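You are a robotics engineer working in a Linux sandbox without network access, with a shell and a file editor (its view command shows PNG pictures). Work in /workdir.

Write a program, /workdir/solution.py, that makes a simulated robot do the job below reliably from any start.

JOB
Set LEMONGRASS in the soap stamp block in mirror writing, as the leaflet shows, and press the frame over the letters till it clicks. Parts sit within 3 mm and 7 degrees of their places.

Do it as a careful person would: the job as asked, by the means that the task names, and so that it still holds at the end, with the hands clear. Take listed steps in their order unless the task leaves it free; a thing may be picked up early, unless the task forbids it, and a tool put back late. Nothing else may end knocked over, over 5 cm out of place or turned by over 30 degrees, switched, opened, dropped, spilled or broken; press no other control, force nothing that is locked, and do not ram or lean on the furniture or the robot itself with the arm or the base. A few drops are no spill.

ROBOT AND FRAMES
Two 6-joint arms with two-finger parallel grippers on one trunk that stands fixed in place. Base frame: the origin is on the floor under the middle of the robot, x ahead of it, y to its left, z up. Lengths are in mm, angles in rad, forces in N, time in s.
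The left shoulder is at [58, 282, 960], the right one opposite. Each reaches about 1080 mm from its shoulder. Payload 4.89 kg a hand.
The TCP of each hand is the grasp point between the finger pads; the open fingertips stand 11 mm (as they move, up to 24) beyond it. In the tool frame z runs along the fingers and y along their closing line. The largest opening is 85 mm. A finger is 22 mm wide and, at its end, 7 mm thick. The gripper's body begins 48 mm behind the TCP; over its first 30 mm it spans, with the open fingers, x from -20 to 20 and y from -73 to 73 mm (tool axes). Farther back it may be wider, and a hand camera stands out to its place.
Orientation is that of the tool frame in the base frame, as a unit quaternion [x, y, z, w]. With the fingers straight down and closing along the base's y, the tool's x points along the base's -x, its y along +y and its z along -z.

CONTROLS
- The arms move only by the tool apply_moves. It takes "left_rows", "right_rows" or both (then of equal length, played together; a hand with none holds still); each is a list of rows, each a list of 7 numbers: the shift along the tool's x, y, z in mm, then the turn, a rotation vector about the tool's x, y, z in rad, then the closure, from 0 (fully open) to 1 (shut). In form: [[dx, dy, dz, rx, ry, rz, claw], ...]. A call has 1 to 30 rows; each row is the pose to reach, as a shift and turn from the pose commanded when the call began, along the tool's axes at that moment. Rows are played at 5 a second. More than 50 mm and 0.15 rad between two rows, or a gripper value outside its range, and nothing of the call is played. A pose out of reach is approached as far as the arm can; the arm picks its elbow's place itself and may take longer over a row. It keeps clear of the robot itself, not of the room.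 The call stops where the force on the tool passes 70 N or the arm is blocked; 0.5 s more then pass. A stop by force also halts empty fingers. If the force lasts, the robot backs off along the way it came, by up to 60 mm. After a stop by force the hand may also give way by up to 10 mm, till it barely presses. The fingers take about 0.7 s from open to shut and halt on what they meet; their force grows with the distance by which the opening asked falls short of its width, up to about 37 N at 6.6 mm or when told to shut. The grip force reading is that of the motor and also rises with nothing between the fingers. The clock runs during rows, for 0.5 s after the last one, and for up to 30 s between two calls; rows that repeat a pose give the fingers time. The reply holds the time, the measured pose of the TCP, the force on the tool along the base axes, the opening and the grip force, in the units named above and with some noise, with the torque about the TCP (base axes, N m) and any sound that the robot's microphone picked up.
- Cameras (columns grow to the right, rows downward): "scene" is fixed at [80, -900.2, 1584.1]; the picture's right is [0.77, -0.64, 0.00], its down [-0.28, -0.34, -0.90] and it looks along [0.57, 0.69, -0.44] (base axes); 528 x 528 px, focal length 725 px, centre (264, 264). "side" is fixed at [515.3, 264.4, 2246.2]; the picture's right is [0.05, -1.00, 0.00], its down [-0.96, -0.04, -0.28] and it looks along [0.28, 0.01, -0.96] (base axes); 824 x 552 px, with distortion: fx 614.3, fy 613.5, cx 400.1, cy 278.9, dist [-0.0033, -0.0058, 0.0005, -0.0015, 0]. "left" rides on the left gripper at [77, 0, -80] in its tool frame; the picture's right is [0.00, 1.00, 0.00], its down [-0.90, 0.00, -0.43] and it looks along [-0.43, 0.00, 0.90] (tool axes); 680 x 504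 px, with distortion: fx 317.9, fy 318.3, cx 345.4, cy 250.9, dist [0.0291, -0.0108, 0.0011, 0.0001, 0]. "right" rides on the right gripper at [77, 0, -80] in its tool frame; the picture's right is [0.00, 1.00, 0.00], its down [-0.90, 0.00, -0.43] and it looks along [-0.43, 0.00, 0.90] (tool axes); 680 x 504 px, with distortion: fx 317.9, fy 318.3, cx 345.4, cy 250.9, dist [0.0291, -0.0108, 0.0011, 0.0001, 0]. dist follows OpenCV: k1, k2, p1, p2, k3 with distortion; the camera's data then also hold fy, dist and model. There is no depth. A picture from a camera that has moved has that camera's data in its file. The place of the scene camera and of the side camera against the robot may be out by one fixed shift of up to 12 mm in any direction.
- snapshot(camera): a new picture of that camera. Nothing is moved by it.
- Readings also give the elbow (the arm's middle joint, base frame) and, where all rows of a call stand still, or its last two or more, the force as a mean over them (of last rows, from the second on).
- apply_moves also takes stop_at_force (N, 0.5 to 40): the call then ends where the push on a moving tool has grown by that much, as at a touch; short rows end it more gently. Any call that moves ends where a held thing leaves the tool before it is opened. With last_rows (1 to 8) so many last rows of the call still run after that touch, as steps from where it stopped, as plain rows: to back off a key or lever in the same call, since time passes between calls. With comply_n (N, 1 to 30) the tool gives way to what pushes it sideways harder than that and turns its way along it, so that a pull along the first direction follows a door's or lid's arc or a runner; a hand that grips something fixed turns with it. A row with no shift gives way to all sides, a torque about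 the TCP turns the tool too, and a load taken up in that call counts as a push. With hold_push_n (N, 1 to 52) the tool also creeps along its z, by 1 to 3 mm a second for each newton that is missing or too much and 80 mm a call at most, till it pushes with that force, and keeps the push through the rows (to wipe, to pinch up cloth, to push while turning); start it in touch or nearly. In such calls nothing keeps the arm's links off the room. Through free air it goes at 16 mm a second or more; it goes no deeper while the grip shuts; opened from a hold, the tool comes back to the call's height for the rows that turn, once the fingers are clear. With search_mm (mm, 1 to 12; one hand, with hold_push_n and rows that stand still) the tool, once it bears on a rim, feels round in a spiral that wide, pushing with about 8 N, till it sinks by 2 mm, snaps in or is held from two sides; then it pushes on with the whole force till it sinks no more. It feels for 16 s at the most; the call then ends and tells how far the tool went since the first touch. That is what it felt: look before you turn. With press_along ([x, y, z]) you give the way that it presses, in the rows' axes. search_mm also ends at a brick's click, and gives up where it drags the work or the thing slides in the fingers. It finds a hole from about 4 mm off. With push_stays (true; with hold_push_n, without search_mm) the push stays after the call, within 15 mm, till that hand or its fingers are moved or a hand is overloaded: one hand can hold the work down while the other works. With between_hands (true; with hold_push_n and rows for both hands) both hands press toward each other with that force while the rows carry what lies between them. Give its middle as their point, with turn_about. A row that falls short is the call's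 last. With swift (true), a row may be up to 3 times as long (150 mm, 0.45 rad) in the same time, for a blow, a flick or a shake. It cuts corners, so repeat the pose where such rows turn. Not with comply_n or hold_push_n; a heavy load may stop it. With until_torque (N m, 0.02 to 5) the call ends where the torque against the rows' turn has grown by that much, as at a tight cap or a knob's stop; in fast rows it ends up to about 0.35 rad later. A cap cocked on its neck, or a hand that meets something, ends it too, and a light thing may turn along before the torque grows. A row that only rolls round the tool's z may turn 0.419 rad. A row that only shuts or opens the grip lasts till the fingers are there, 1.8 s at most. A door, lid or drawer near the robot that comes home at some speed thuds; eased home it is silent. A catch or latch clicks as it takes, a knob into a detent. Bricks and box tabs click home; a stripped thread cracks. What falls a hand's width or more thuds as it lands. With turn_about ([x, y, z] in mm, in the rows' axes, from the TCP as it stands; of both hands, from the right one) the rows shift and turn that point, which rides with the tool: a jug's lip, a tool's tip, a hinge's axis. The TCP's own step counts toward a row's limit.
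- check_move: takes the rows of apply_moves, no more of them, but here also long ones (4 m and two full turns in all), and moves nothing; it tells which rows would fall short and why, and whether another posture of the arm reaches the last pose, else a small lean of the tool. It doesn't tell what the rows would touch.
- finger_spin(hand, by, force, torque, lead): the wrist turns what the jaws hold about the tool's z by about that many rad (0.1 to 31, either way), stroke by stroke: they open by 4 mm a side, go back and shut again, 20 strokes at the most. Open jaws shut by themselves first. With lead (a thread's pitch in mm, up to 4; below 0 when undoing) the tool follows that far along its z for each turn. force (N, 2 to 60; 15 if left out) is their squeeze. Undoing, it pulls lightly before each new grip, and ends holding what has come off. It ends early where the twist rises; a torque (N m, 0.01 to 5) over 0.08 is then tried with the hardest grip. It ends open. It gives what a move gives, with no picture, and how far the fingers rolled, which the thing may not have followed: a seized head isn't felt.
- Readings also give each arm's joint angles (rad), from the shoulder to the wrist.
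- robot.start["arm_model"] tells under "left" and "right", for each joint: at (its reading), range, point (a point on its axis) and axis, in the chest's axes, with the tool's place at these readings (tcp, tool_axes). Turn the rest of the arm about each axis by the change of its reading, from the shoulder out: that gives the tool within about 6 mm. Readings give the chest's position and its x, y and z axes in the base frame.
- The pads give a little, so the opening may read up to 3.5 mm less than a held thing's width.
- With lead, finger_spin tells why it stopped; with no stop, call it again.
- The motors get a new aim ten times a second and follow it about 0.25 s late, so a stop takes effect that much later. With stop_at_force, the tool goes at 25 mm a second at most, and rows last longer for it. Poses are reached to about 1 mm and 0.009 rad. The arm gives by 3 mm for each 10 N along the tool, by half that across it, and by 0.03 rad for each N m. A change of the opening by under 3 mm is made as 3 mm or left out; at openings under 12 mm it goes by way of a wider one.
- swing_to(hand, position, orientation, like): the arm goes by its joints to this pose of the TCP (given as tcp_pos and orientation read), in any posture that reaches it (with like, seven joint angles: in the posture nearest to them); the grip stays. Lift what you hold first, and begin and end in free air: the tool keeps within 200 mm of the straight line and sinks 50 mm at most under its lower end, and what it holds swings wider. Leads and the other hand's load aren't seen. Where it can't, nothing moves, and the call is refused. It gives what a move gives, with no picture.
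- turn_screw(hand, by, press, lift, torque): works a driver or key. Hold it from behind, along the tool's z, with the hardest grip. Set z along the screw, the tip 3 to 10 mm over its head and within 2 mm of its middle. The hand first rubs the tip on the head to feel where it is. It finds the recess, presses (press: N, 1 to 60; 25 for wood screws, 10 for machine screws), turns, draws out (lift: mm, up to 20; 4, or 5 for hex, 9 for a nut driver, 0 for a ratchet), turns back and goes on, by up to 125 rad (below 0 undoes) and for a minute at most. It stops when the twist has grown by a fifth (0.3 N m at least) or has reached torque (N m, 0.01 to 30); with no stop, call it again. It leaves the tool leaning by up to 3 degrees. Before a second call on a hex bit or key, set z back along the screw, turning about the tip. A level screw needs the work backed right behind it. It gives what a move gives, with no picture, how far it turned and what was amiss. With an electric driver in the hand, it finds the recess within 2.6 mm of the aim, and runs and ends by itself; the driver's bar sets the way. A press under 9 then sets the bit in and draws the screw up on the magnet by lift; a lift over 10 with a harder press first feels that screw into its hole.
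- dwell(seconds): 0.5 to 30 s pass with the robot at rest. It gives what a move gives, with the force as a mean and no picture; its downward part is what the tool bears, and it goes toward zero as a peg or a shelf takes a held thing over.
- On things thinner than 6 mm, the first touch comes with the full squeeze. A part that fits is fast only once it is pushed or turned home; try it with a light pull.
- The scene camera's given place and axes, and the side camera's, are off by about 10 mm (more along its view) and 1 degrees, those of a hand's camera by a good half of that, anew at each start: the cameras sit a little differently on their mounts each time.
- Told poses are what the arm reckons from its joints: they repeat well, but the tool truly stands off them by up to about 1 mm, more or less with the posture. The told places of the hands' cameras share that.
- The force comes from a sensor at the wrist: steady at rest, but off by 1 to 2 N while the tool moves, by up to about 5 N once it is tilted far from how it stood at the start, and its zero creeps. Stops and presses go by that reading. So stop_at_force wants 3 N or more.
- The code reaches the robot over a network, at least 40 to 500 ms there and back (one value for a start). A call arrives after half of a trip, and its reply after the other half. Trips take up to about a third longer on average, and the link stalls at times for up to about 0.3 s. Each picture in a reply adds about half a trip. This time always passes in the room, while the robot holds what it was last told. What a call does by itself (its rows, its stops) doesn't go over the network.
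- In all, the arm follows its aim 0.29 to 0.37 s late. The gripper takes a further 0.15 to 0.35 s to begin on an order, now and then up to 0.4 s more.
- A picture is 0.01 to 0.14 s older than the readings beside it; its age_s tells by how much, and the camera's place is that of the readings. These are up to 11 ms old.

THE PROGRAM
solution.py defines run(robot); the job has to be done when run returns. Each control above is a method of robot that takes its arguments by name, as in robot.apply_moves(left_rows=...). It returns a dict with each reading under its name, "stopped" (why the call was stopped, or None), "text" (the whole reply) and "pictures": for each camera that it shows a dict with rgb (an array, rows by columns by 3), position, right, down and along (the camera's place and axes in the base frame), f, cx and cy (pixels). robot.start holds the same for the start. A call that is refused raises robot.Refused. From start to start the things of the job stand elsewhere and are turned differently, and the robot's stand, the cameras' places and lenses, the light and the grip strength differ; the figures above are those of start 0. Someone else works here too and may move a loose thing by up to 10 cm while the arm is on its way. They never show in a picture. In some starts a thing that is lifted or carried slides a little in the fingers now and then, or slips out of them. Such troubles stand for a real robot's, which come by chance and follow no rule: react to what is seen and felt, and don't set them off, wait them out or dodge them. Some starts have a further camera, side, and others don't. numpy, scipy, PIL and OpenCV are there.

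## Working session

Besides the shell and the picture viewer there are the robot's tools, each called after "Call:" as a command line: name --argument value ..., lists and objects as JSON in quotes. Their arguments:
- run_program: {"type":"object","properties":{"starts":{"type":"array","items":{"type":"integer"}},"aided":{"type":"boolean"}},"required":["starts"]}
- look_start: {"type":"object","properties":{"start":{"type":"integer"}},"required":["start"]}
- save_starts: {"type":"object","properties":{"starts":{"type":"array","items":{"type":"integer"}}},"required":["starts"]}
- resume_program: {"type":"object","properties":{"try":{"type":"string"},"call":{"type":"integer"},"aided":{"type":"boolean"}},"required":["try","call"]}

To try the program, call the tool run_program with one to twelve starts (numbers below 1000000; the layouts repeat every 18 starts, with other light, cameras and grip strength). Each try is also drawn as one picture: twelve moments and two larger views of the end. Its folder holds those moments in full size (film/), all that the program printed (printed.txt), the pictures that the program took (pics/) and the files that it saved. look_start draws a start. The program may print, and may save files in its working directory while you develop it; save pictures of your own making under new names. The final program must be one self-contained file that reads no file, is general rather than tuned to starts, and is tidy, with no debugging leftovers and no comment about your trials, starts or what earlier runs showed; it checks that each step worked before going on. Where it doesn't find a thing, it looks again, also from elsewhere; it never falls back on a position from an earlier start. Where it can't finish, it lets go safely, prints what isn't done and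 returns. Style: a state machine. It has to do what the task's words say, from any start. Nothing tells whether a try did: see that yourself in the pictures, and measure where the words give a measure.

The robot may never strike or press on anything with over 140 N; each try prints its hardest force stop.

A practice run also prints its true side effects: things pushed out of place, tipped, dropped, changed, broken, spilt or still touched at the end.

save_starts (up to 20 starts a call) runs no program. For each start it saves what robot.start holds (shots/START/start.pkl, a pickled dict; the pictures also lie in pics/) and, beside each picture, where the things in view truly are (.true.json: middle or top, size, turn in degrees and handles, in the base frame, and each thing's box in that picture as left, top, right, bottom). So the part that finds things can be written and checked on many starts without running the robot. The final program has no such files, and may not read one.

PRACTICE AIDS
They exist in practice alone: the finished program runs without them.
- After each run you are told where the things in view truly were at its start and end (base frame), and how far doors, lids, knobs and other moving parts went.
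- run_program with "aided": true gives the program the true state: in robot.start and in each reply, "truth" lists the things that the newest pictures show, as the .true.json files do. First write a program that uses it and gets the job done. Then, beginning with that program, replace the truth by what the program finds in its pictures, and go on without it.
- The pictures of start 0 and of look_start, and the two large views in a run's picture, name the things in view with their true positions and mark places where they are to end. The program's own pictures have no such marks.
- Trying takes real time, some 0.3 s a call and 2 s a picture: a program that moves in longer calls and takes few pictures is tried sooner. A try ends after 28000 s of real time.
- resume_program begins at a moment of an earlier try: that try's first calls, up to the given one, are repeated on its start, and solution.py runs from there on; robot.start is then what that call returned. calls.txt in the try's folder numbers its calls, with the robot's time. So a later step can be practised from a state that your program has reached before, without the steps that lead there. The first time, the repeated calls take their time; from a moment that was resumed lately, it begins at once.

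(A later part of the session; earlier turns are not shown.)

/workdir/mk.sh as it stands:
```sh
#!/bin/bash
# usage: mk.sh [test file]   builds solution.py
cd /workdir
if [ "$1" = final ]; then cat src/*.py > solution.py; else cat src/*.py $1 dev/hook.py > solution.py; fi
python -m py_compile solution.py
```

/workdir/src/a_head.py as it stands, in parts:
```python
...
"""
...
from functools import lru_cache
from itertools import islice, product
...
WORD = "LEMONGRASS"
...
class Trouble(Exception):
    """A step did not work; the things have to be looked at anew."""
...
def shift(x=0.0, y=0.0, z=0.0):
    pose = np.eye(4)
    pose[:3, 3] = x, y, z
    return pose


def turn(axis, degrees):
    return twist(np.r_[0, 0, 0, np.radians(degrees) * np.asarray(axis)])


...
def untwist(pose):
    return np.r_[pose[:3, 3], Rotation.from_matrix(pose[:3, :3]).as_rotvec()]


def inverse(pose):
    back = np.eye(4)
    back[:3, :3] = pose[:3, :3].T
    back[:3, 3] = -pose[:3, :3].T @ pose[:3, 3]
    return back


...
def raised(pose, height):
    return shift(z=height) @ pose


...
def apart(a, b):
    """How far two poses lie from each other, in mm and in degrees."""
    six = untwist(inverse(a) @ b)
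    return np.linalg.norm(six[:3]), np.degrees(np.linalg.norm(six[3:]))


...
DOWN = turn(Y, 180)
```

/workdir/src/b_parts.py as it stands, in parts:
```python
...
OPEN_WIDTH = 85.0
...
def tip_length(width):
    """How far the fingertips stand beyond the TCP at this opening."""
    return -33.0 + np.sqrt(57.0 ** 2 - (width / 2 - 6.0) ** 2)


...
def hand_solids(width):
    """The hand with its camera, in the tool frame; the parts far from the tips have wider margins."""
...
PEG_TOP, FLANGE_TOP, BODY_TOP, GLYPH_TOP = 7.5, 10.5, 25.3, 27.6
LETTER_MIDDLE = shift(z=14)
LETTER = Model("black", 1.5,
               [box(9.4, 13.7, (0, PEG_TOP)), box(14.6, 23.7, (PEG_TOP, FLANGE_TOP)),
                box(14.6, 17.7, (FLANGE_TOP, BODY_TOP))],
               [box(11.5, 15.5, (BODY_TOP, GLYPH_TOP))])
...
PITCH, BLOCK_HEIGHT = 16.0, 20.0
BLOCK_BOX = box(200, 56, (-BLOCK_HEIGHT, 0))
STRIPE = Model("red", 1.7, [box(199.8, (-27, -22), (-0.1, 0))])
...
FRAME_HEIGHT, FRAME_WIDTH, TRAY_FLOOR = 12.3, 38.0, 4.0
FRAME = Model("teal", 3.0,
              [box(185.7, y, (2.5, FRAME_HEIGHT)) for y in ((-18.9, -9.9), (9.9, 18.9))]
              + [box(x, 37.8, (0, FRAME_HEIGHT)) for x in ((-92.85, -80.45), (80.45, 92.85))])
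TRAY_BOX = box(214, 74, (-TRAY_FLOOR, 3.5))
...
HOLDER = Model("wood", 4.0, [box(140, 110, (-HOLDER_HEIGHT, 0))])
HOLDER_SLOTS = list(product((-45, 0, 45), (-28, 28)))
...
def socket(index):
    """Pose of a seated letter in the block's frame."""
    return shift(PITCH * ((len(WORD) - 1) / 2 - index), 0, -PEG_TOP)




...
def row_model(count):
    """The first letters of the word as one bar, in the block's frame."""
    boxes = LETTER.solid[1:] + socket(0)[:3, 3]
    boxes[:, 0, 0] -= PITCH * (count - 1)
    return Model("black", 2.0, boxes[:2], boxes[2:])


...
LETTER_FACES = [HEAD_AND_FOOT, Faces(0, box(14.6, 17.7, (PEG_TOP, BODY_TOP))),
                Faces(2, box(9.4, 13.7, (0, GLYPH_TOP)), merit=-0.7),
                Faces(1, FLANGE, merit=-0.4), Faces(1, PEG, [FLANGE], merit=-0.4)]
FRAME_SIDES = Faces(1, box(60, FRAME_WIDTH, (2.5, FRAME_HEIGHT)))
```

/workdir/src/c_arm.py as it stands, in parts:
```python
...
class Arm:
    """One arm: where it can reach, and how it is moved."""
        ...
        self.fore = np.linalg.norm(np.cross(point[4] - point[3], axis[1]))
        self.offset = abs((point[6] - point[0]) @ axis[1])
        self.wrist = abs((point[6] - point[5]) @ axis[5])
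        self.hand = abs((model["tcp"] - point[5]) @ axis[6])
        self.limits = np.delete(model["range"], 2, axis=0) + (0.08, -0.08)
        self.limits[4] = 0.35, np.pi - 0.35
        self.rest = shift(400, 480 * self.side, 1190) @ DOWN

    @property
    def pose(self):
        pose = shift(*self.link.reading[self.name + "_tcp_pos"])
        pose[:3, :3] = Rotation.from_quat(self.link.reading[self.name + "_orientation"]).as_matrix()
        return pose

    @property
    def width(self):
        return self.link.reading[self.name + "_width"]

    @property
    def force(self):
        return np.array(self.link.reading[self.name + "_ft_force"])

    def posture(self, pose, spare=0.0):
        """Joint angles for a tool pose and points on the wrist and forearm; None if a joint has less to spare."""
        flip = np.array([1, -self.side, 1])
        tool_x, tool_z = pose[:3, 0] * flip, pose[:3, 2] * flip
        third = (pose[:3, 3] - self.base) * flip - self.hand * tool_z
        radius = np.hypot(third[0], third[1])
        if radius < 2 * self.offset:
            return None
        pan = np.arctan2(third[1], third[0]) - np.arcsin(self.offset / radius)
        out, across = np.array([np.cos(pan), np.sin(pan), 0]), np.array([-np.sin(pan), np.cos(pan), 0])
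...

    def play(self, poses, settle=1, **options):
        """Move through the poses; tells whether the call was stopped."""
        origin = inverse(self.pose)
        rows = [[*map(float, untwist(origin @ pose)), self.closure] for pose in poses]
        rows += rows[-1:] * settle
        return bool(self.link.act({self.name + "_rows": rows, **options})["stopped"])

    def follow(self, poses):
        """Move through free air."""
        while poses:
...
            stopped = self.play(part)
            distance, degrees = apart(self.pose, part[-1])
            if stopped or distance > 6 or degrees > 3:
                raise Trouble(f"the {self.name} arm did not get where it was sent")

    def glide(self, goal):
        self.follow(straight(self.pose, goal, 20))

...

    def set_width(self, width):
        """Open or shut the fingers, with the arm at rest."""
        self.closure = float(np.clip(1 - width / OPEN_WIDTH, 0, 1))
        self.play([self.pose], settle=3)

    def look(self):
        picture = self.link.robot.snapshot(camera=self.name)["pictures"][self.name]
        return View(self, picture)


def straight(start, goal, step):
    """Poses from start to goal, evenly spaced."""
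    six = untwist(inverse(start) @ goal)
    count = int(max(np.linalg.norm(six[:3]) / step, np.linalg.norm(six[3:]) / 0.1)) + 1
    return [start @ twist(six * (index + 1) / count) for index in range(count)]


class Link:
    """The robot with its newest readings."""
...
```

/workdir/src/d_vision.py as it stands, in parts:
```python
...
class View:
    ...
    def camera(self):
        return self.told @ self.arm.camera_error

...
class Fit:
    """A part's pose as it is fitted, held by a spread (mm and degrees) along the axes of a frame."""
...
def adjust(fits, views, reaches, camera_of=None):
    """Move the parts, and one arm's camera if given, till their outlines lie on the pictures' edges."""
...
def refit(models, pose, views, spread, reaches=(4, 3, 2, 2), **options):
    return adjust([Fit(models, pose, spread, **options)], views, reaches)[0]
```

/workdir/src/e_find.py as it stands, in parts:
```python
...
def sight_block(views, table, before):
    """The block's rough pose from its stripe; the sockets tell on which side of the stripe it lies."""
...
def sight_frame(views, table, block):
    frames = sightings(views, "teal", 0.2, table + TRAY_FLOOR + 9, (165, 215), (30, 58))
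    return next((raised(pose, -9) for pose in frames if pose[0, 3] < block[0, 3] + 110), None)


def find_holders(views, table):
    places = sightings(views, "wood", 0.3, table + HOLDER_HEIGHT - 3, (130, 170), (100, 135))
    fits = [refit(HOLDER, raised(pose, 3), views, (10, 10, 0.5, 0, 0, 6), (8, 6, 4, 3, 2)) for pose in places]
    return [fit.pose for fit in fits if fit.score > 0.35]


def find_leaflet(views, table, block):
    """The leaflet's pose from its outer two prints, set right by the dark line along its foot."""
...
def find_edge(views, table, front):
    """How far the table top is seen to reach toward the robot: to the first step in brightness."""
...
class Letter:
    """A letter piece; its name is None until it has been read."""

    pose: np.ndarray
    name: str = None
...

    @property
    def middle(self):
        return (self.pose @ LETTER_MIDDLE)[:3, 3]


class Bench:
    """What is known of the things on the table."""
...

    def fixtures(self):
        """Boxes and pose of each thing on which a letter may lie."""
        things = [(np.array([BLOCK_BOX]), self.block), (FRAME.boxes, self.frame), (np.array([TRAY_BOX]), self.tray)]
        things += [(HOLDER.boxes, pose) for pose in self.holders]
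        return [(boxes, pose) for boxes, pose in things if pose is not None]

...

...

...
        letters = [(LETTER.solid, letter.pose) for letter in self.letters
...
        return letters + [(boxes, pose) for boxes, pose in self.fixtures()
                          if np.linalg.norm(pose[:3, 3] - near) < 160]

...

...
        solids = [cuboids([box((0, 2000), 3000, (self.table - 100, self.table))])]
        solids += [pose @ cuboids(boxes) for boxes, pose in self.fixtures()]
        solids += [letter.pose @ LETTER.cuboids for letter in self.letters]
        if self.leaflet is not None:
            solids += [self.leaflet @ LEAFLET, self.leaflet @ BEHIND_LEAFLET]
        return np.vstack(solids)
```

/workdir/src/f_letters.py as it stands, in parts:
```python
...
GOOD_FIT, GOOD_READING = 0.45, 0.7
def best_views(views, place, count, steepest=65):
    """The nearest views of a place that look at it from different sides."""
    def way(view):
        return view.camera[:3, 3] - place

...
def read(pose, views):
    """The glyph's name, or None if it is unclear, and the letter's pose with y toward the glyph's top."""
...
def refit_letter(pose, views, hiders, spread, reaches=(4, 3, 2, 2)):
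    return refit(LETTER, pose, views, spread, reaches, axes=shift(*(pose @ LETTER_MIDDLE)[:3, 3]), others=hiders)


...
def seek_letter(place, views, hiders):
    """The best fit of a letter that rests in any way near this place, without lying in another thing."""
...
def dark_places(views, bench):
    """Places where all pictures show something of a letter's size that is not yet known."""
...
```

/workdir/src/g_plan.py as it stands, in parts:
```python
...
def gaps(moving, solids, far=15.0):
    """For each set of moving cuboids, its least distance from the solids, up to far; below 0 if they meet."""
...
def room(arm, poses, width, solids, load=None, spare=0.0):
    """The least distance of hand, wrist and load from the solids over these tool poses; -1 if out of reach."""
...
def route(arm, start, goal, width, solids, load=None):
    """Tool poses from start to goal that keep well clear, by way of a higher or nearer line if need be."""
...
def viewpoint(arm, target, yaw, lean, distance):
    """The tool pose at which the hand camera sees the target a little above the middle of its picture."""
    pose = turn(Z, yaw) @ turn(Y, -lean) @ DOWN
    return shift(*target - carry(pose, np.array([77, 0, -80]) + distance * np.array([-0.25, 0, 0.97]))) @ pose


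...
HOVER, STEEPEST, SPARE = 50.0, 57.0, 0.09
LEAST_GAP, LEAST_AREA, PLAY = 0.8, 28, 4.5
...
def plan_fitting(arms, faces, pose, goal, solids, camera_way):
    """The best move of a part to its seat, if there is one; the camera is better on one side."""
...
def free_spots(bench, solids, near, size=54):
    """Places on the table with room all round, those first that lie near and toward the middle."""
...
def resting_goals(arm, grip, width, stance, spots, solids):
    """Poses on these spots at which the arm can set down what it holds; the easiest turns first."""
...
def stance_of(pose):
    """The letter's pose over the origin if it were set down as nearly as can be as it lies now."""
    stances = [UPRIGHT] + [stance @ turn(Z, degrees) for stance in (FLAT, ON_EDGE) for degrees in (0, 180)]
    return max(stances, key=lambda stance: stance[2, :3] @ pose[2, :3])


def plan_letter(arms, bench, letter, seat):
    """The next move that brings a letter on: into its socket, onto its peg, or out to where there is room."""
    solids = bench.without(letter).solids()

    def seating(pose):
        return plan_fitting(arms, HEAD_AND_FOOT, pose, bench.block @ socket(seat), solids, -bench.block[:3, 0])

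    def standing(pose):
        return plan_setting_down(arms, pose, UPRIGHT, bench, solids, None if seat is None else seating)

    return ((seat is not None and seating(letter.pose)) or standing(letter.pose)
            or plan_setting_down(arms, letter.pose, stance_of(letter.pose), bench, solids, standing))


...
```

```bash
cd /workdir; python - <<'E'
p='src/b_parts.py';s=open(p).read()
s=s.replace("(0, GLYPH_TOP)), merit=-0.4)","(0, GLYPH_TOP)), merit=-0.7)")
open(p,'w').write(s)
p='src/a_head.py';s=open(p).read()
s=s.replace("from dataclasses import dataclass\n","from dataclasses import dataclass, field\nfrom enum import Enum, auto\n")
open(p,'w').write(s)
p='src/e_find.py';s=open(p).read()
s=s.replace('''    holder: bool = False
    seat: int = None
''','''    in_holder: bool = False
    seated: bool = False
    views: list = field(default_factory=list)
''')
s=s.replace('''    def fixtures(self):
        """Boxes and pose of each thing on which a letter may lie."""
        things = [(np.array([BLOCK_BOX]), self.block), (FRAME.boxes, self.frame), (np.array([TRAY_BOX]), self.tray)]
        things += [(HOLDER.boxes, pose) for pose in self.holders]
        return [(boxes, pose) for boxes, pose in things if pose is not None]
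''','''    @property
    def row(self):
        """The letters that are seated in the block, in the order of the word."""
        return [letter for letter in self.letters if letter.seated]

    def fixtures(self):
        """Boxes and pose of each thing on which a letter may lie."""
        things = [(np.array([BLOCK_BOX]), self.block), (FRAME.boxes, self.frame), (np.array([TRAY_BOX]), self.tray)]
        things += [(HOLDER.boxes, pose) for pose in self.holders]
        return [(boxes, pose) for boxes, pose in things if pose is not None]

    def place_block(self, pose):
        self.block = pose
        for index, letter in enumerate(self.row):
            letter.pose = pose @ socket(index)
''')
s=s.replace('''    def hiders(self, near, without=None):
        """Boxes and pose of the things that may hide something at this place."""
        letters = [(LETTER.solid, letter.pose) for letter in self.letters
                   if letter is not without and 9 < np.linalg.norm(letter.middle - near) < 80]''','''    def hiders(self, near):
        """Boxes and pose of the things that may hide a letter whose middle is near this place."""
        letters = [(LETTER.solid, letter.pose) for letter in self.letters
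                   if 9 < np.linalg.norm(letter.middle - near) < 80]''')
s=s.replace('''    def solids(self, without=None):
        """All that the hand has to keep clear of."""''','''    def solids(self):
        """All that the hand has to keep clear of, the table first."""''')
s=s.replace("for letter in self.letters if letter is not without]","for letter in self.letters]")
s=s.replace('''    def place_block''','''    def without(self, part):
        """The same bench without one letter or without the frame."""
        bench = copy(self)
        bench.letters = [letter for letter in self.letters if letter is not part]
        bench.frame = None if part is self.frame else self.frame
        return bench

    def place_block''')
open(p,'w').write(s)
p='src/a_head.py';s=open(p).read()
s=s.replace("from dataclasses","from copy import copy\nfrom dataclasses")
open(p,'w').write(s)
p='src/g_plan.py';s=open(p).read()
s=s.replace("bench.solids(without=letter)","bench.without(letter).solids()")
s+='''

def plan_frame(arms, bench):
    """The move that brings the frame over the letters, either way round."""
    solids = bench.without(bench.frame).solids()
    goals = sorted((bench.block @ turn(Z, degrees) for degrees in (0, 180)), key=lambda goal: apart(goal, bench.frame)[1])
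    moves = (plan_fitting(arms, FRAME_SIDES, bench.frame, goal, solids, np.zeros(3)) for goal in goals)
    return next(filter(None, moves), None)
'''
open(p,'w').write(s)

p='src/c_arm.py';s=open(p).read()
i=s.index('    def feel(');j=s.index('    def set_width')
s=s[:i]+'''    def feel(self, goal, force):
        """Move toward the goal, slowly at the end; tells whether something was touched on the way."""
        poses = straight(self.pose, goal, 1.0)
        slow = max(len(poses) - 13, 0)
        poses = poses[:slow][::-1][::max(5, slow // 14 + 1)][::-1] + poses[slow:][::-2][::-1]
        return self.play(poses, settle=2, stop_at_force=force)

'''+s[j:]
s=s.replace('''    def follow(self, poses):
        """Move through free air."""
        while poses:
            count = 20
            part, poses = poses[:count], poses[count:]
''','''    def follow(self, poses):
        """Move through free air."""
        while poses:
            part, poses = poses[:20], poses[20:]
''')
s=s.replace('''    def play(self''','''    @property
    def clicked(self):
        return "click" in self.link.reading["text"].lower()

    def play(self''')
open(p,'w').write(s)
E
cat > src/h_job.py <<'E'

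# ---------------------------------------------------------------- the job


class State(Enum):
    SURVEY = auto()
    CALIBRATE = auto()
    TAKE_STOCK = auto()
    CHOOSE = auto()
    PICK_LETTER = auto()
    SET_DOWN = auto()
    SEAT_LETTER = auto()
    PICK_FRAME = auto()
    FIT_FRAME = auto()
    PRESS_FRAME = auto()
    CHECK = auto()
    RECOVER = auto()
    GIVE_UP = auto()
    DONE = auto()


MOST_TROUBLES, MOST_MOVES = 14, 70
SURVEY_STANDS = [(590, 1200), (540, 1230), (630, 1210), (560, 1160)]
CALIBRATION_LOOKS = [(-90, -5, 230), (-45, 15, 240), (0, -15, 220), (40, 5, 180), (85, 5, 230)]


class Job:
    """Each state is a method of the same name that does its step, checks it and names the next state."""

    def __init__(self, robot):
        self.link = Link(robot)
        self.arms = [Arm(self.link, name) for name in ("left", "right")]
        self.bench = Bench()
        self.views = []
        self.letter = self.move = None
        self.holding = self.frame_clicked = False
        self.troubles = self.moves = 0

    def run(self):
        state = State.SURVEY
        while state is not State.DONE:
            try:
                state = getattr(self, state.name.lower())()
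            except Trouble as trouble:
                print(f"{state.name}: {trouble}")
                self.troubles += 1
                if state is State.GIVE_UP:
                    return
                state = State.RECOVER if self.troubles <= MOST_TROUBLES else State.GIVE_UP

    # ------------------------------------------------------------ moving and looking

    def path(self, arm, goal):
        load = inverse(self.move.grip) @ self.model.cuboids if self.holding and arm is self.move.arm else None
        return route(arm, arm.pose, goal, arm.width, self.bench.solids(), load)

    def go(self, arm, goal):
        """Bring one hand to a pose in free air, with the other one out of its way."""
        for other in self.arms:
            if other is not arm and apart(other.pose, other.rest)[0] > 20:
                self.travel(other, other.rest)
        self.travel(arm, goal)

    def travel(self, arm, goal):
        path = self.path(arm, goal)
        if path is None:
            raise Trouble(f"no clear way for the {arm.name} arm")
        arm.follow(path)

    def park(self):
        self.go(self.arms[0], self.arms[0].rest)

    def look_at(self, arm, target, yaw, lean, distance):
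        """Take a picture of a place, from farther back if need be; gives a list of one view or none."""
        for more_lean, farther in ((0, 0), (12, 0), (12, 40), (24, 40), (36, 40)):
            pose = viewpoint(arm, target, yaw, lean + more_lean, distance + farther)
            if self.path(arm, pose) is not None:
                self.go(arm, pose)
                return [arm.look()]
        return []

    def look_around(self, arm, target, distance=185):
        """Pictures of a place from three sides."""
        if arm.width < OPEN_WIDTH - 5:
            arm.set_width(OPEN_WIDTH)
        swing = 75 - 15 * (self.troubles % 3)
        yaws = (-swing, 0, swing) if arm.pose[1, 0] > 0 else (swing, 0, -swing)
        return [view for yaw in yaws for view in self.look_at(arm, target, yaw, 6, distance)]

    def nearest_arm(self, place):
        return min(self.arms, key=lambda arm: np.linalg.norm(arm.base - place))

    @property
    def model(self):
        return FRAME if self.letter is None else LETTER

    # ------------------------------------------------------------ finding the things

    def survey(self):
        """Look over the whole bench for the block, the frame and the leaflet."""
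        bench, self.views = self.bench, []
        ahead, height = SURVEY_STANDS[self.troubles % len(SURVEY_STANDS)]
        for arm in self.arms:
            for aside, lean in ((290, 12), (70, 12), (70, 36)):
                self.go(arm, shift(ahead, aside * arm.side, height) @ turn(Y, -lean) @ DOWN)
                self.views.append(arm.look())
            if bench.block is not None:
                self.views += self.look_at(arm, bench.block[:3, 3], -90 * arm.side, 0, 270)
        block = sight_block(self.views, bench.table, bench.block)
        if block is None:
            raise Trouble("the block was not found")
        frame, leaflet = sight_frame(self.views, bench.table, block), find_leaflet(self.views, bench.table, block)
        if frame is None or leaflet is None:
            raise Trouble("the frame was not found" if frame is None else "the leaflet was not found")
        bench.block, bench.frame, bench.leaflet, bench.letters = block, frame, leaflet, []
        return State.TAKE_STOCK if all(arm.calibrated for arm in self.arms) else State.CALIBRATE

    def calibrate(self):
        """Find how each camera truly sits on its hand, from the stripe and the frame seen from many sides."""
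        bench, heights = self.bench, []
        for arm in reversed(self.arms):
            middle = (bench.block + bench.frame)[:3, 3] / 2
            for yaw, lean, distance in CALIBRATION_LOOKS:
                self.views += self.look_at(arm, middle, yaw * arm.side, lean, distance)
            arm.calibrated, arm.camera_error = False, np.eye(4)
            own = [view for view in self.views if view.arm is arm]
            fits = [Fit(model, pose, (20, 20, 15, 0, 0, 9)) for model, pose in ((STRIPE, bench.block), (FRAME, bench.frame))]
            stripe, frame = adjust(fits, own, (18, 14, 10, 7, 5, 3, 2, 2), camera_of=arm)
            dbg("cal", arm.name, untwist(arm.camera_error) * [1, 1, 1, 57, 57, 57], stripe, frame)
            if stripe.score < 0.7 or frame.score < 0.35:
                arm.camera_error = np.eye(4)
                raise Trouble(f"the pictures of the {arm.name} camera do not agree")
            arm.calibrated, bench.block, bench.frame = True, stripe.pose, frame.pose
            heights.append(stripe.pose[2, 3])
        bench.table = np.mean(heights) - BLOCK_HEIGHT
        return State.TAKE_STOCK

    def take_stock(self):
        """Find and read every letter, in the block, in the holders and loose."""
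        bench, views = self.bench, self.views
        bench.block[2, 3] = bench.table + BLOCK_HEIGHT
        stripe = refit(STRIPE, bench.block, views, (8, 8, 0, 0, 0, 4), (8, 5, 3, 2, 2))
        frame = refit(FRAME, bench.frame, views, (8, 8, 15, 6, 6, 4), (12, 8, 6, 4, 3, 2, 2))
        dbg("stock", stripe, frame)
        if stripe.score < 0.4 or frame.score < 0.25:
            raise Trouble("the block or the frame is not where it was sighted")
        bench.block, bench.frame, bench.holders = stripe.pose, frame.pose, find_holders(views, bench.table)
        if abs(bench.frame[2, 3] - bench.table - TRAY_FLOOR) < 2.5:
            bench.tray = bench.frame
        if bench.edge is None:
            bench.edge = find_edge(views, bench.table, min(bench.frame[0, 3], bench.block[0, 3]))
        self.look_closer([pose[:3, 3] for pose in bench.holders] + ([bench.block[:3, 3]] if self.moves else []), 205)
        bench.holders = find_holders(views, bench.table)
        leaflet = find_leaflet(views, bench.table, bench.block)
        bench.leaflet = bench.leaflet if leaflet is None else leaflet
        bench.letters = seated_letters(views, bench.block)
        bench.letters += [letter for holder in bench.holders for letter in slotted_letters(views, holder)]
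        self.look_closer([place + 10 * Z for place in dark_places(views, bench)], 185)
        for place in dark_places(views, bench):
            self.note_letter(place, views)
        print("letters:", " ".join((letter.name or "?") + "*" * letter.seated for letter in bench.letters))
        return State.CHOOSE

    def look_closer(self, targets, distance):
        for target in sorted(targets, key=lambda target: -target[1]):
            near = [view for view in best_views(self.views, target, 3, 48)
                    if np.linalg.norm(view.camera[:3, 3] - target) < distance + 45]
            if len(near) < 3:
                self.views += self.look_around(self.nearest_arm(target), target, distance)

    def note_letter(self, place, views):
        """Add the loose letter that these views show near a place to the bench; tells whether there is one."""
        views = best_views(views, place + 10 * Z, 4)
        pose = seek_letter(place, views, self.bench.hiders(place + 10 * Z)) if len(views) > 1 else None
        if pose is not None:
            name, pose = read(pose, views)
            self.bench.letters.append(Letter(pose, name, views=views))
        return pose is not None

    def choose(self):
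        """Pick the next letter of the word; until it is known, stand up letters that could not be read."""
        bench = self.bench
        seat = len(bench.row)
        if seat == len(WORD):
            return State.PICK_FRAME
        self.moves += 1
        if self.moves > MOST_MOVES:
            return State.GIVE_UP
        others = [letter for letter in bench.letters if not letter.seated]
        target = (bench.block @ socket(seat) @ LETTER_MIDDLE)[:3, 3]
        in_the_way = [letter for letter in others if np.linalg.norm(letter.middle - target) < 24]
        wanted = [letter for letter in others if letter.name == WORD[seat]]
        unread = [letter for letter in others if letter.name is None and not letter.in_holder]
        for letter in in_the_way or wanted + unread:
            self.letter = letter
            self.move = plan_letter(self.arms, bench, letter, seat if letter in wanted else None)
            if self.move:
                return State.PICK_LETTER
        raise Trouble(f"no {WORD[seat]} was found that the hands can take")

    # ------------------------------------------------------------ taking and setting down

    def approach(self):
        """Bring the open hand over the part and take a picture."""
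        move = self.move
        self.go(move.arm, raised(move.pose @ move.grip, HOVER))
        return move.arm.look()

    def take(self, pose, bench):
        """Grip the part at this pose and lift it; the bench is the one that it leaves behind."""
        move, arm, solids = self.move, self.move.arm, bench.solids()
        tool, move.pose = pose @ move.grip, pose
        opening = max((move.width + play for play in (12, 8, PLAY)),
                      key=lambda width: min(gaps(tool @ hand_solids(width), solids[1:]), 2.5))
        arm.set_width(opening)
        arm.glide(raised(tool, 32))
        if arm.feel(tool, 6):
            if arm.pose[2, 3] - tool[2, 3] > 2.5:
                raise Trouble("the fingers met something on the way down")
            arm.glide(raised(arm.pose, 1.0))
        arm.set_width(0)
        dbg("take", arm.width, move.width, untwist(inverse(tool) @ arm.pose)[:3], arm.force)
        if not self.grips():
            arm.set_width(opening)
            raise Trouble("the fingers did not close on the part")
        self.bench, self.holding, move.grip = bench, True, inverse(pose) @ arm.pose
        arm.follow(straight(arm.pose, raised(arm.pose, 10), 4) + straight(raised(arm.pose, 10), raised(arm.pose, HOVER), 15))
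        self.check_grip()

    def grips(self):
        return -3.5 < self.move.arm.width - self.move.width < 2

    def check_grip(self):
        if not self.grips():
            raise Trouble("the part has slipped from the fingers")

    def check_in_hand(self, view):
        """Measure how the part now sits between the pads."""
        self.check_grip()
        move, tool = self.move, view.tool
        axes = tool @ shift(z=tip_length(move.width) - 6)
        fits = [refit(self.model, tool @ inverse(move.grip), [view], spread, reaches, axes=axes)
                for spread, reaches in (((0.6, 0.3, 0.6, 0.3, 1, 0.3), (3, 2, 2)),
                                        ((2, 0.3, 2.5, 0.3, 6, 0.3), (12, 9, 6, 4, 3, 2, 2)))]
        dbg("in hand", *fits)
        fit = fits[fits[1].score > fits[0].score + 0.1]
        move.grip = inverse(fit.pose) @ tool
        return fit.score > 0.35

    def release(self):
        arm = self.move.arm
        arm.set_width(self.move.width + PLAY + 2)
        self.holding = False
        arm.follow(straight(arm.pose, raised(arm.pose, HOVER), 12))

    def lower_onto_table(self):
        move, arm = self.move, self.move.arm
        if not arm.feel(raised(move.goal @ move.grip, -5), 4):
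            raise Trouble("the table was not felt")
        pose = arm.pose @ inverse(move.grip)
        dbg("down", untwist(inverse(move.goal) @ pose)[:3], arm.force, self.link.reading["stopped"])
        if pose[2, 3] - move.goal[2, 3] > 12:
            raise Trouble("something is in the way on the table")
        self.release()
        return shift(*(pose - move.goal)[:2, 3]) @ move.goal

    # ------------------------------------------------------------ letters

    def pick_letter(self):
        letter, arm = self.letter, self.move.arm
        if abs(arm.width - self.move.width - 26) > 4:
            arm.set_width(self.move.width + 26)
        view = self.approach()
        hiders = self.bench.hiders(letter.middle)
        now = refit_letter(letter.pose, [view], hiders, (3, 3, 0.2, 0, 0, 5), (6, 4, 3, 2))
        dbg("pick", letter.name, arm.name, now)
        if now.score < 0.35 or np.linalg.norm(now.change[:3]) > 3.5:
            raise Trouble("the letter is no longer where it was")
        views = [view, view] + [old for old in letter.views if old.arm is arm][:3]
        pose = refit_letter(letter.pose, views, hiders, (1.5, 1.5, 0.3, 0, 0, 3), (3, 2, 2)).pose
        if read(pose, [view])[0] not in (None, letter.name) and letter.name:
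            raise Trouble("the letter reads differently from close by")
        self.take(pose, self.bench.without(letter))
        seat = self.bench.block @ socket(len(self.bench.row))
        return State.SEAT_LETTER if np.allclose(self.move.goal, seat) else State.SET_DOWN

    def set_down(self):
        """Put the held letter on its free spot and look how it came to rest."""
        move, arm = self.move, self.move.arm
        self.go(arm, raised(move.goal @ move.grip, HOVER))
        planned = move.grip
        self.check_in_hand(arm.look())
        if room(arm, [move.goal @ move.grip], move.width + PLAY, self.bench.solids()) < 0:
            move.grip = planned
        arm.glide(raised(move.goal @ move.grip, 30))
        pose = self.lower_onto_table()
        place = np.r_[(pose @ LETTER_MIDDLE)[:2, 3], self.bench.table]
        if not self.note_letter(place, self.look_around(arm, place + 10 * Z, 170)):
            raise Trouble("the letter is not where it was set down")
        dbg("stands", self.bench.letters[-1].name, untwist(inverse(pose) @ self.bench.letters[-1].pose) * [1, 1, 1, 57, 57, 57])
        return State.CHOOSE

    def measure_block(self, view, hiders=()):
        """Set the block's pose right by its stripe and the seated letters."""
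        bench = self.bench
        models = [STRIPE] + [row_model(len(bench.row))] * bool(bench.row)
        fit = refit(models, bench.block, [view], (2, 2, 0.1, 0, 0, 1), (8, 5, 3, 2, 2), others=hiders)
        dbg("block", fit)
        if fit.score < 0.45 or fit.count < 25:
            raise Trouble("the block is no longer where it was")
        bench.place_block(fit.pose)

    def seat_letter(self):
        """Measure the letter and the block in one picture, then feel the peg down into its socket."""
        bench, move, arm = self.bench, self.move, self.move.arm
        seat = socket(len(bench.row))
        aside = -28 * np.sign(bench.block[0, 1]) * bench.block[:3, 1] + 8 * bench.block[:3, 0]
        self.go(arm, shift(*aside) @ raised(move.goal @ move.grip, HOVER))
        view = arm.look()
        if not self.check_in_hand(view):
            raise Trouble("the letter has shifted in the fingers")
        self.measure_block(view, [(LETTER.solid, view.tool @ inverse(move.grip))])
        tool = bench.block @ seat @ move.grip
        if room(arm, [tool], move.width + PLAY, bench.solids()) < 0:
            raise Trouble("the letter has slid too far in the fingers")
        clear = shift(*-2.5 * bench.block[:3, 0])
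        arm.follow(straight(arm.pose, clear @ raised(tool, HOVER - 6), 15) + [clear @ raised(tool, 34)])
        if arm.feel(clear @ raised(tool, PEG_TOP + 5), 5):
            raise Trouble("the letter met something over the block")
        arm.glide(raised(tool, PEG_TOP + 2.5))
        arm.feel(raised(tool, -3), 7)
        self.check_grip()
        dbg("seat", untwist(inverse(bench.block @ seat) @ arm.pose @ inverse(move.grip))[:3], arm.force, self.link.reading["text"][-200:] if arm.clicked else "")
        if arm.pose[2, 3] - tool[2, 3] > 2.5:
            raise Trouble("the peg did not go into its socket")
        self.release()
        name, pose = read(bench.block @ seat, [arm.look()])
        dbg("read", name, read.last[:2])
        if not is_set_right(name, pose, bench.block, len(bench.row)):
            raise Trouble("the letter is not seen in its socket")
        bench.letters.append(Letter(bench.block @ seat, name, seated=True))
        print("set", WORD[:len(bench.row)])
        return State.CHOOSE

    # ------------------------------------------------------------ the frame

    def pick_frame(self):
        bench, self.letter = self.bench, None
        self.move = move = plan_frame(self.arms, bench)
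        if move is None:
            raise Trouble("the hands cannot bring the frame to the block")
        views = self.look_around(move.arm, bench.frame[:3, 3], 200)
        views.append(self.approach())
        fit = refit(FRAME, bench.frame, views, (3, 3, 1, 1, 1, 2), (6, 4, 3, 2, 2))
        now = refit(FRAME, fit.pose, views[-1:], (1, 1, 1, 0, 0, 1))
        dbg("frame", fit, now)
        if min(fit.score, now.score) < 0.3:
            raise Trouble("the frame is no longer where it was")
        self.take(fit.pose, bench.without(bench.frame))
        return State.FIT_FRAME

    def fit_frame(self):
        """Measure the frame and the row of letters in one picture, then feel the frame down over them."""
        bench, move, arm = self.bench, self.move, self.move.arm
        seat = inverse(bench.block) @ move.goal
        self.go(arm, raised(move.goal @ move.grip, HOVER + 5))
        view = arm.look()
        if not self.check_in_hand(view):
            raise Trouble("the frame has shifted in the fingers")
        self.measure_block(view, [(FRAME.boxes, view.tool @ inverse(move.grip))])
        tool = bench.block @ seat @ move.grip
        arm.glide(raised(tool, 27))
        arm.look()
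        arm.feel(raised(tool, 12), 5)
        dbg("frame down", untwist(inverse(tool) @ arm.pose)[:3], arm.force, self.link.reading["stopped"])
        arm.feel(raised(tool, -2), 6)
        dbg("frame down", untwist(inverse(tool) @ arm.pose)[:3], arm.force, self.link.reading["text"])
        arm.look()
        for push in (15, 30, 45):
            arm.play([arm.pose] * 8, hold_push_n=push)
            dbg("push", untwist(inverse(tool) @ arm.pose)[:3], arm.force, self.link.reading["text"] if arm.clicked else "")
            if arm.clicked:
                break
        self.release()
        return State.CHECK

    def check(self):
        self.look_around(self.move.arm, self.bench.block[:3, 3], 200)
        self.park()
        return State.DONE

    # ------------------------------------------------------------ trouble

    def let_go(self):
        """Rise clear of the things, put down what is held and open the hands."""
        for arm in self.arms:
            height = self.bench.table + 95 - arm.pose[2, 3]
            if height > 0:
                arm.play(straight(arm.pose, raised(arm.pose, height), 8))
        move = self.move
        if self.holding and move.arm.width > 4:
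            solids, pose = self.bench.solids(), move.arm.pose @ inverse(move.grip)
            stance, size = (np.eye(4), 200) if self.letter is None else (stance_of(pose), 54)
            spots = free_spots(self.bench, solids, pose[:3, 3], size)
            move.goal = next(resting_goals(move.arm, move.grip, move.width, stance, spots, solids), move.pose)
            self.go(move.arm, raised(move.goal @ move.grip, HOVER))
            self.lower_onto_table()
        self.holding = False
        self.park()
        for arm in self.arms:
            arm.set_width(OPEN_WIDTH)

    def recover(self):
        self.let_go()
        return State.SURVEY

    def give_up(self):
        count = len(self.bench.row)
        print(f"Not done: {count} of {len(WORD)} letters are known to be set, and the frame is not pressed home.")
        self.let_go()
        return State.DONE


def run(robot):
    Job(robot).run()
E
cat >> src/f_letters.py <<'E'


def is_set_right(name, pose, block, index):
    """Whether a letter that was read in a socket is the right one, with its foot toward the stripe."""
    return name == WORD[index] and (name in "NOS" or pose[:3, 1] @ block[:3, 1] > 0)


def seated_letters(views, block):
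    """The letters that stand right in the block, from the first socket on."""
    letters = []
    for index in range(len(WORD)):
        pose = block @ socket(index)
        if not is_set_right(*read(pose, best_views(views, pose[:3, 3] + GLYPH_TOP * Z, 3)), block, index):
            break
        letters.append(Letter(pose, WORD[index], seated=True))
    return letters


def slotted_letters(views, holder):
    letters = []
    for x, y in HOLDER_SLOTS:
        pose = holder @ shift(x, y, -PEG_TOP)
        near = best_views(views, pose[:3, 3] + BODY_TOP * Z, 4)
        fit = refit_letter(pose, near, [(HOLDER.boxes, holder)], (1, 1, 0.3, 0, 0, 2), (3, 2, 2))
        if fit.score > GOOD_FIT:
            name, pose = read(fit.pose, near)
            letters.append(Letter(pose, name, in_holder=True, views=near))
    return letters
E
cat > dev/hook.py <<'E'


# ---- development hook: records all calls
import pickle as _pk, time as _tm, builtins as _bi
_LOG=[]
_OUT=open('debug.txt','w')
def _fmt(a):
    if isinstance(a,Fit): return f"<{a.score:.2f} n{a.count} "+' '.join(f'{k:.1f}' for k in a.change*[1,1,1,57.3,57.3,57.3])+'>'
    if isinstance(a,(np.ndarray,tuple)): return '['+' '.join(f'{k:.2f}' if abs(k)<1 and isinstance(a,tuple) else f'{k:.1f}' for k in a)+']'
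    if isinstance(a,float): return f'{a:.1f}'
    return str(a)
def dbg(*a): _bi.print(f'[{len(_LOG)-1}]',*map(_fmt,a),file=_OUT,flush=True)
def print(*a):
    dbg(*a)
    if not str(a[0]).startswith('set'): _bi.print(f'[{len(_LOG)-1}]',*a)
class _Rec:
    def __init__(s, robot):
        s._r=robot; s.start=robot.start; s.Refused=robot.Refused; _LOG.append(('start',{},s._slim(robot.start)))
    def _slim(s,r):
        if not isinstance(r,dict): return r
        r=dict(r)
        if 'pictures' in r: r['pictures']={c:dict(p,rgb=cv2.imencode('.png',p['rgb'])[1]) for c,p in r['pictures'].items() if c in('left','right')}
        return r
    def __getattr__(s,n):
        def f(**k):
            r=getattr(s._r,n)(**k); _LOG.append((n,k,s._slim(r))); return r
        return f
def run(robot):
    job=Job(_Rec(robot))
    try: job.run()
    finally:
        _pk.dump(_LOG,open('log.pkl','wb')); _pk.dump({a.name:a.camera_error for a in job.arms},open('cal.pkl','wb'))
        _bi.print('cpu',round(_tm.process_time()),'pics',sum(l[0]=='snapshot' for l in _LOG))
E
./mk.sh; df -h /workdir | tail -1; du -sh runs
```

```text
/dev/vda        252G  2.0G   80G   3% /
507M	runs
```

Call:
run_program --starts '[8]'

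```text
start 8: the program crashed; ended at 125 s after 66 calls; force stops 0; side effects: st l0 is still touched; picture: runs/009_start8/film.png
truly, at the start (base frame, mm): soap stamp block middle [677.0, 28.0, 910.0], turned -91.0 degrees; letter l middle [728.0, -310.0, 907.0], turned -108.0 degrees; letter e middle [708.0, 215.0, 924.0], turned 90.0 degrees; letter m middle [652.0, 170.0, 924.0], turned -90.0 degrees; letter o middle [708.0, 170.0, 924.0], turned -90.0 degrees; letter n middle [703.0, -238.0, 924.0], turned -85.0 degrees; letter g middle [695.0, -149.0, 924.0], turned 95.0 degrees; letter r middle [652.0, 260.0, 924.0], turned -90.0 degrees; letter a middle [640.0, -154.0, 924.0], turned -85.0 degrees; letter s middle [652.0, 215.0, 924.0], turned -90.0 degrees; letter s middle [699.0, -194.0, 924.0], turned -85.0 degrees; stamp frame middle [565.0, 43.0, 910.0], turned -85.0 degrees; letter p middle [647.0, -243.0, 924.0], turned -85.0 degrees; letter t middle [708.0, 260.0, 924.0], turned -90.0 degrees; brown letter holder middle [680.0, 215.0, 909.0], turned -90.0 degrees; beige letter holder middle [671.0, -196.0, 909.0], turned -85.0 degrees
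truly, at the end (base frame, mm): soap stamp block middle [677.0, 28.0, 910.0], turned -91.0 degrees; letter l middle [556.0, -109.0, 957.0], turned 129.0 degrees; letter e middle [708.0, 215.0, 924.0], turned 90.0 degrees; letter m middle [652.0, 170.0, 924.0], turned -90.0 degrees; letter o middle [708.0, 170.0, 924.0], turned -90.0 degrees; letter n middle [703.0, -238.0, 924.0], turned -85.0 degrees; letter g middle [695.0, -149.0, 924.0], turned 95.0 degrees; letter r middle [652.0, 260.0, 924.0], turned -90.0 degrees; letter a middle [640.0, -154.0, 924.0], turned -85.0 degrees; letter s middle [652.0, 215.0, 924.0], turned -90.0 degrees; letter s middle [699.0, -194.0, 924.0], turned -85.0 degrees; stamp frame middle [565.0, 43.0, 910.0], turned -85.0 degrees; beige letter holder middle [671.0, -196.0, 909.0], turned -85.0 degrees; narrow white tray middle [565.0, 43.0, 903.0], turned -85.0 degrees; letter p middle [647.0, -243.0, 924.0], turned -85.0 degrees; soap stamp leaflet middle [861.0, -10.0, 1033.0], turned -91.0 degrees
[56] letters: A G S P N R T S E M O ?
cpu 6 pics 27
Traceback (most recent call last):
  File "solution.py", line 1544, in run
    try: job.run()
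         ~~~~~~~^^
  File "solution.py", line 1132, in run
    state = getattr(self, state.name.lower())()
  File "solution.py", line 1381, in set_down
    self.check_in_hand(arm.look())
    ~~~~~~~~~~~~~~~~~~^^^^^^^^^^^^
  File "solution.py", line 1335, in check_in_hand
    fit = fits[fits[1].score > fits[0].score + 0.1]
          ~~~~^^^^^^^^^^^^^^^^^^^^^^^^^^^^^^^^^^^^^
TypeError: list indices must be integers or slices, not numpy.bool
```

```bash
cd /workdir; sed -i 's/fit = fits\[fits\[1\].score > fits\[0\].score + 0.1\]/fit = fits[1] if fits[1].score > fits[0].score + 0.1 else fits[0]/' src/h_job.py; ./mk.sh; wc -l src/*; cat runs/009_start8/debug.txt
```

```text
  100 src/a_head.py
  148 src/b_parts.py
  155 src/c_arm.py
  199 src/d_vision.py
  167 src/e_find.py
  131 src/f_letters.py
  189 src/g_plan.py
  425 src/h_job.py
 1514 total
[24] cal right [2.2 -0.6 -4.1 -0.3 0.0 0.8] <0.96 n3700 5.8 -0.2 -0.7 -0.0 0.0 0.2> <0.60 n1853 3.6 2.2 -0.8 -0.0 -0.0 0.1>
[36] cal left [0.6 4.1 7.5 0.0 -0.3 -0.4] <0.94 n3806 0.2 0.0 0.9 -0.0 0.0 0.0> <0.60 n1861 0.2 -0.1 0.6 0.0 -0.0 0.1>
[36] stock <0.87 n7623 -0.1 -0.1 -0.0 -0.0 0.0 -0.0> <0.59 n3856 -0.2 0.0 -0.4 -0.1 0.5 -0.0>
[56] letters: A G S P N R T S E M O ?
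[59] pick None right <0.96 n85 0.1 0.0 -0.0 -0.0 -0.0 0.1>
[63] take 18.0 17.7 [0.2 -0.2 -0.3] [0.2 -0.3 0.6]
[66] in hand <0.96 n41 0.1 -0.5 0.2 0.0 0.4 -0.0> <0.98 n41 0.0 -0.5 0.6 0.0 1.4 -0.0>
```

Call:
run_program --starts '[8]'

```text
start 8: the program ran to its end; ended at 2064 s after 1023 calls; force stops 0; side effects: none; picture: runs/010_start8/film.png
truly, at the start (base frame, mm): soap stamp block middle [677.0, 28.0, 910.0], turned -91.0 degrees; letter l middle [728.0, -310.0, 907.0], turned -108.0 degrees; letter e middle [708.0, 215.0, 924.0], turned 90.0 degrees; letter m middle [652.0, 170.0, 924.0], turned -90.0 degrees; letter o middle [708.0, 170.0, 924.0], turned -90.0 degrees; letter n middle [703.0, -238.0, 924.0], turned -85.0 degrees; letter g middle [695.0, -149.0, 924.0], turned 95.0 degrees; letter r middle [652.0, 260.0, 924.0], turned -90.0 degrees; letter a middle [640.0, -154.0, 924.0], turned -85.0 degrees; letter s middle [652.0, 215.0, 924.0], turned -90.0 degrees; letter s middle [699.0, -194.0, 924.0], turned -85.0 degrees; stamp frame middle [565.0, 43.0, 910.0], turned -85.0 degrees; letter p middle [647.0, -243.0, 924.0], turned -85.0 degrees; letter t middle [708.0, 260.0, 924.0], turned -90.0 degrees; brown letter holder middle [680.0, 215.0, 909.0], turned -90.0 degrees; beige letter holder middle [671.0, -196.0, 909.0], turned -85.0 degrees
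truly, at the end (base frame, mm): soap stamp block middle [677.0, 28.0, 910.0], turned -91.0 degrees; letter l middle [676.0, -44.0, 927.0], turned -91.0 degrees; letter e middle [554.0, -109.0, 914.0], turned 19.0 degrees; letter m middle [540.0, -114.0, 914.0], turned 17.0 degrees; letter o middle [708.0, 170.0, 924.0], turned -90.0 degrees; letter n middle [703.0, -238.0, 924.0], turned -85.0 degrees; letter g middle [695.0, -149.0, 924.0], turned 95.0 degrees; letter r middle [652.0, 260.0, 924.0], turned -90.0 degrees; letter a middle [640.0, -154.0, 924.0], turned -85.0 degrees; letter s middle [652.0, 215.0, 924.0], turned -90.0 degrees; letter s middle [699.0, -194.0, 924.0], turned -85.0 degrees; stamp frame middle [565.0, 43.0, 910.0], turned -85.0 degrees; letter p middle [647.0, -243.0, 924.0], turned -85.0 degrees
[56] letters: A G S P N R T S E M O ?
[134] SEAT_LETTER: the peg did not go into its socket
[186] letters: L* A G S P N R T S M O E
[200] SEAT_LETTER: the peg did not go into its socket
[253] letters: L* A G S P N R T S M O E
[286] SEAT_LETTER: the peg did not go into its socket
[340] letters: L* E* A G S P N R T S O M
[354] SEAT_LETTER: the peg did not go into its socket
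[409] letters: L* E* A G S P N R T S O M
[423] SEAT_LETTER: the peg did not go into its socket
[475] letters: L* E* A G S P N R T S O M
[489] SEAT_LETTER: the peg did not go into its socket
[541] letters: L* E* A G S P N R T S O M
[555] SEAT_LETTER: the peg did not go into its socket
[607] letters: L* A G S P N R T S O M
[607] CHOOSE: no E was found that the hands can take
[655] letters: L* A G S P N R T S O E
[665] SEAT_LETTER: the letter has slid too far in the fingers
[716] letters: L* A G S P N R T S O E
[730] SEAT_LETTER: the peg did not go into its socket
[784] letters: L* A G S P N R T S O M
[784] CHOOSE: no E was found that the hands can take
[831] letters: L* A G S P N R T S O E
[841] SEAT_LETTER: the letter has slid too far in the fingers
[892] letters: L* A G S P N R T S O E
[906] SEAT_LETTER: the peg did not go into its socket
[958] letters: L* A G S P N R T S O M
[958] CHOOSE: no E was found that the hands can take
[1005] letters: L* A G S P N R T S O E
[1015] SEAT_LETTER: the letter has slid too far in the fingers
[1015] Not done: 1 of 10 letters are known to be set, and the frame is not pressed home.
cpu 63 pics 345
```

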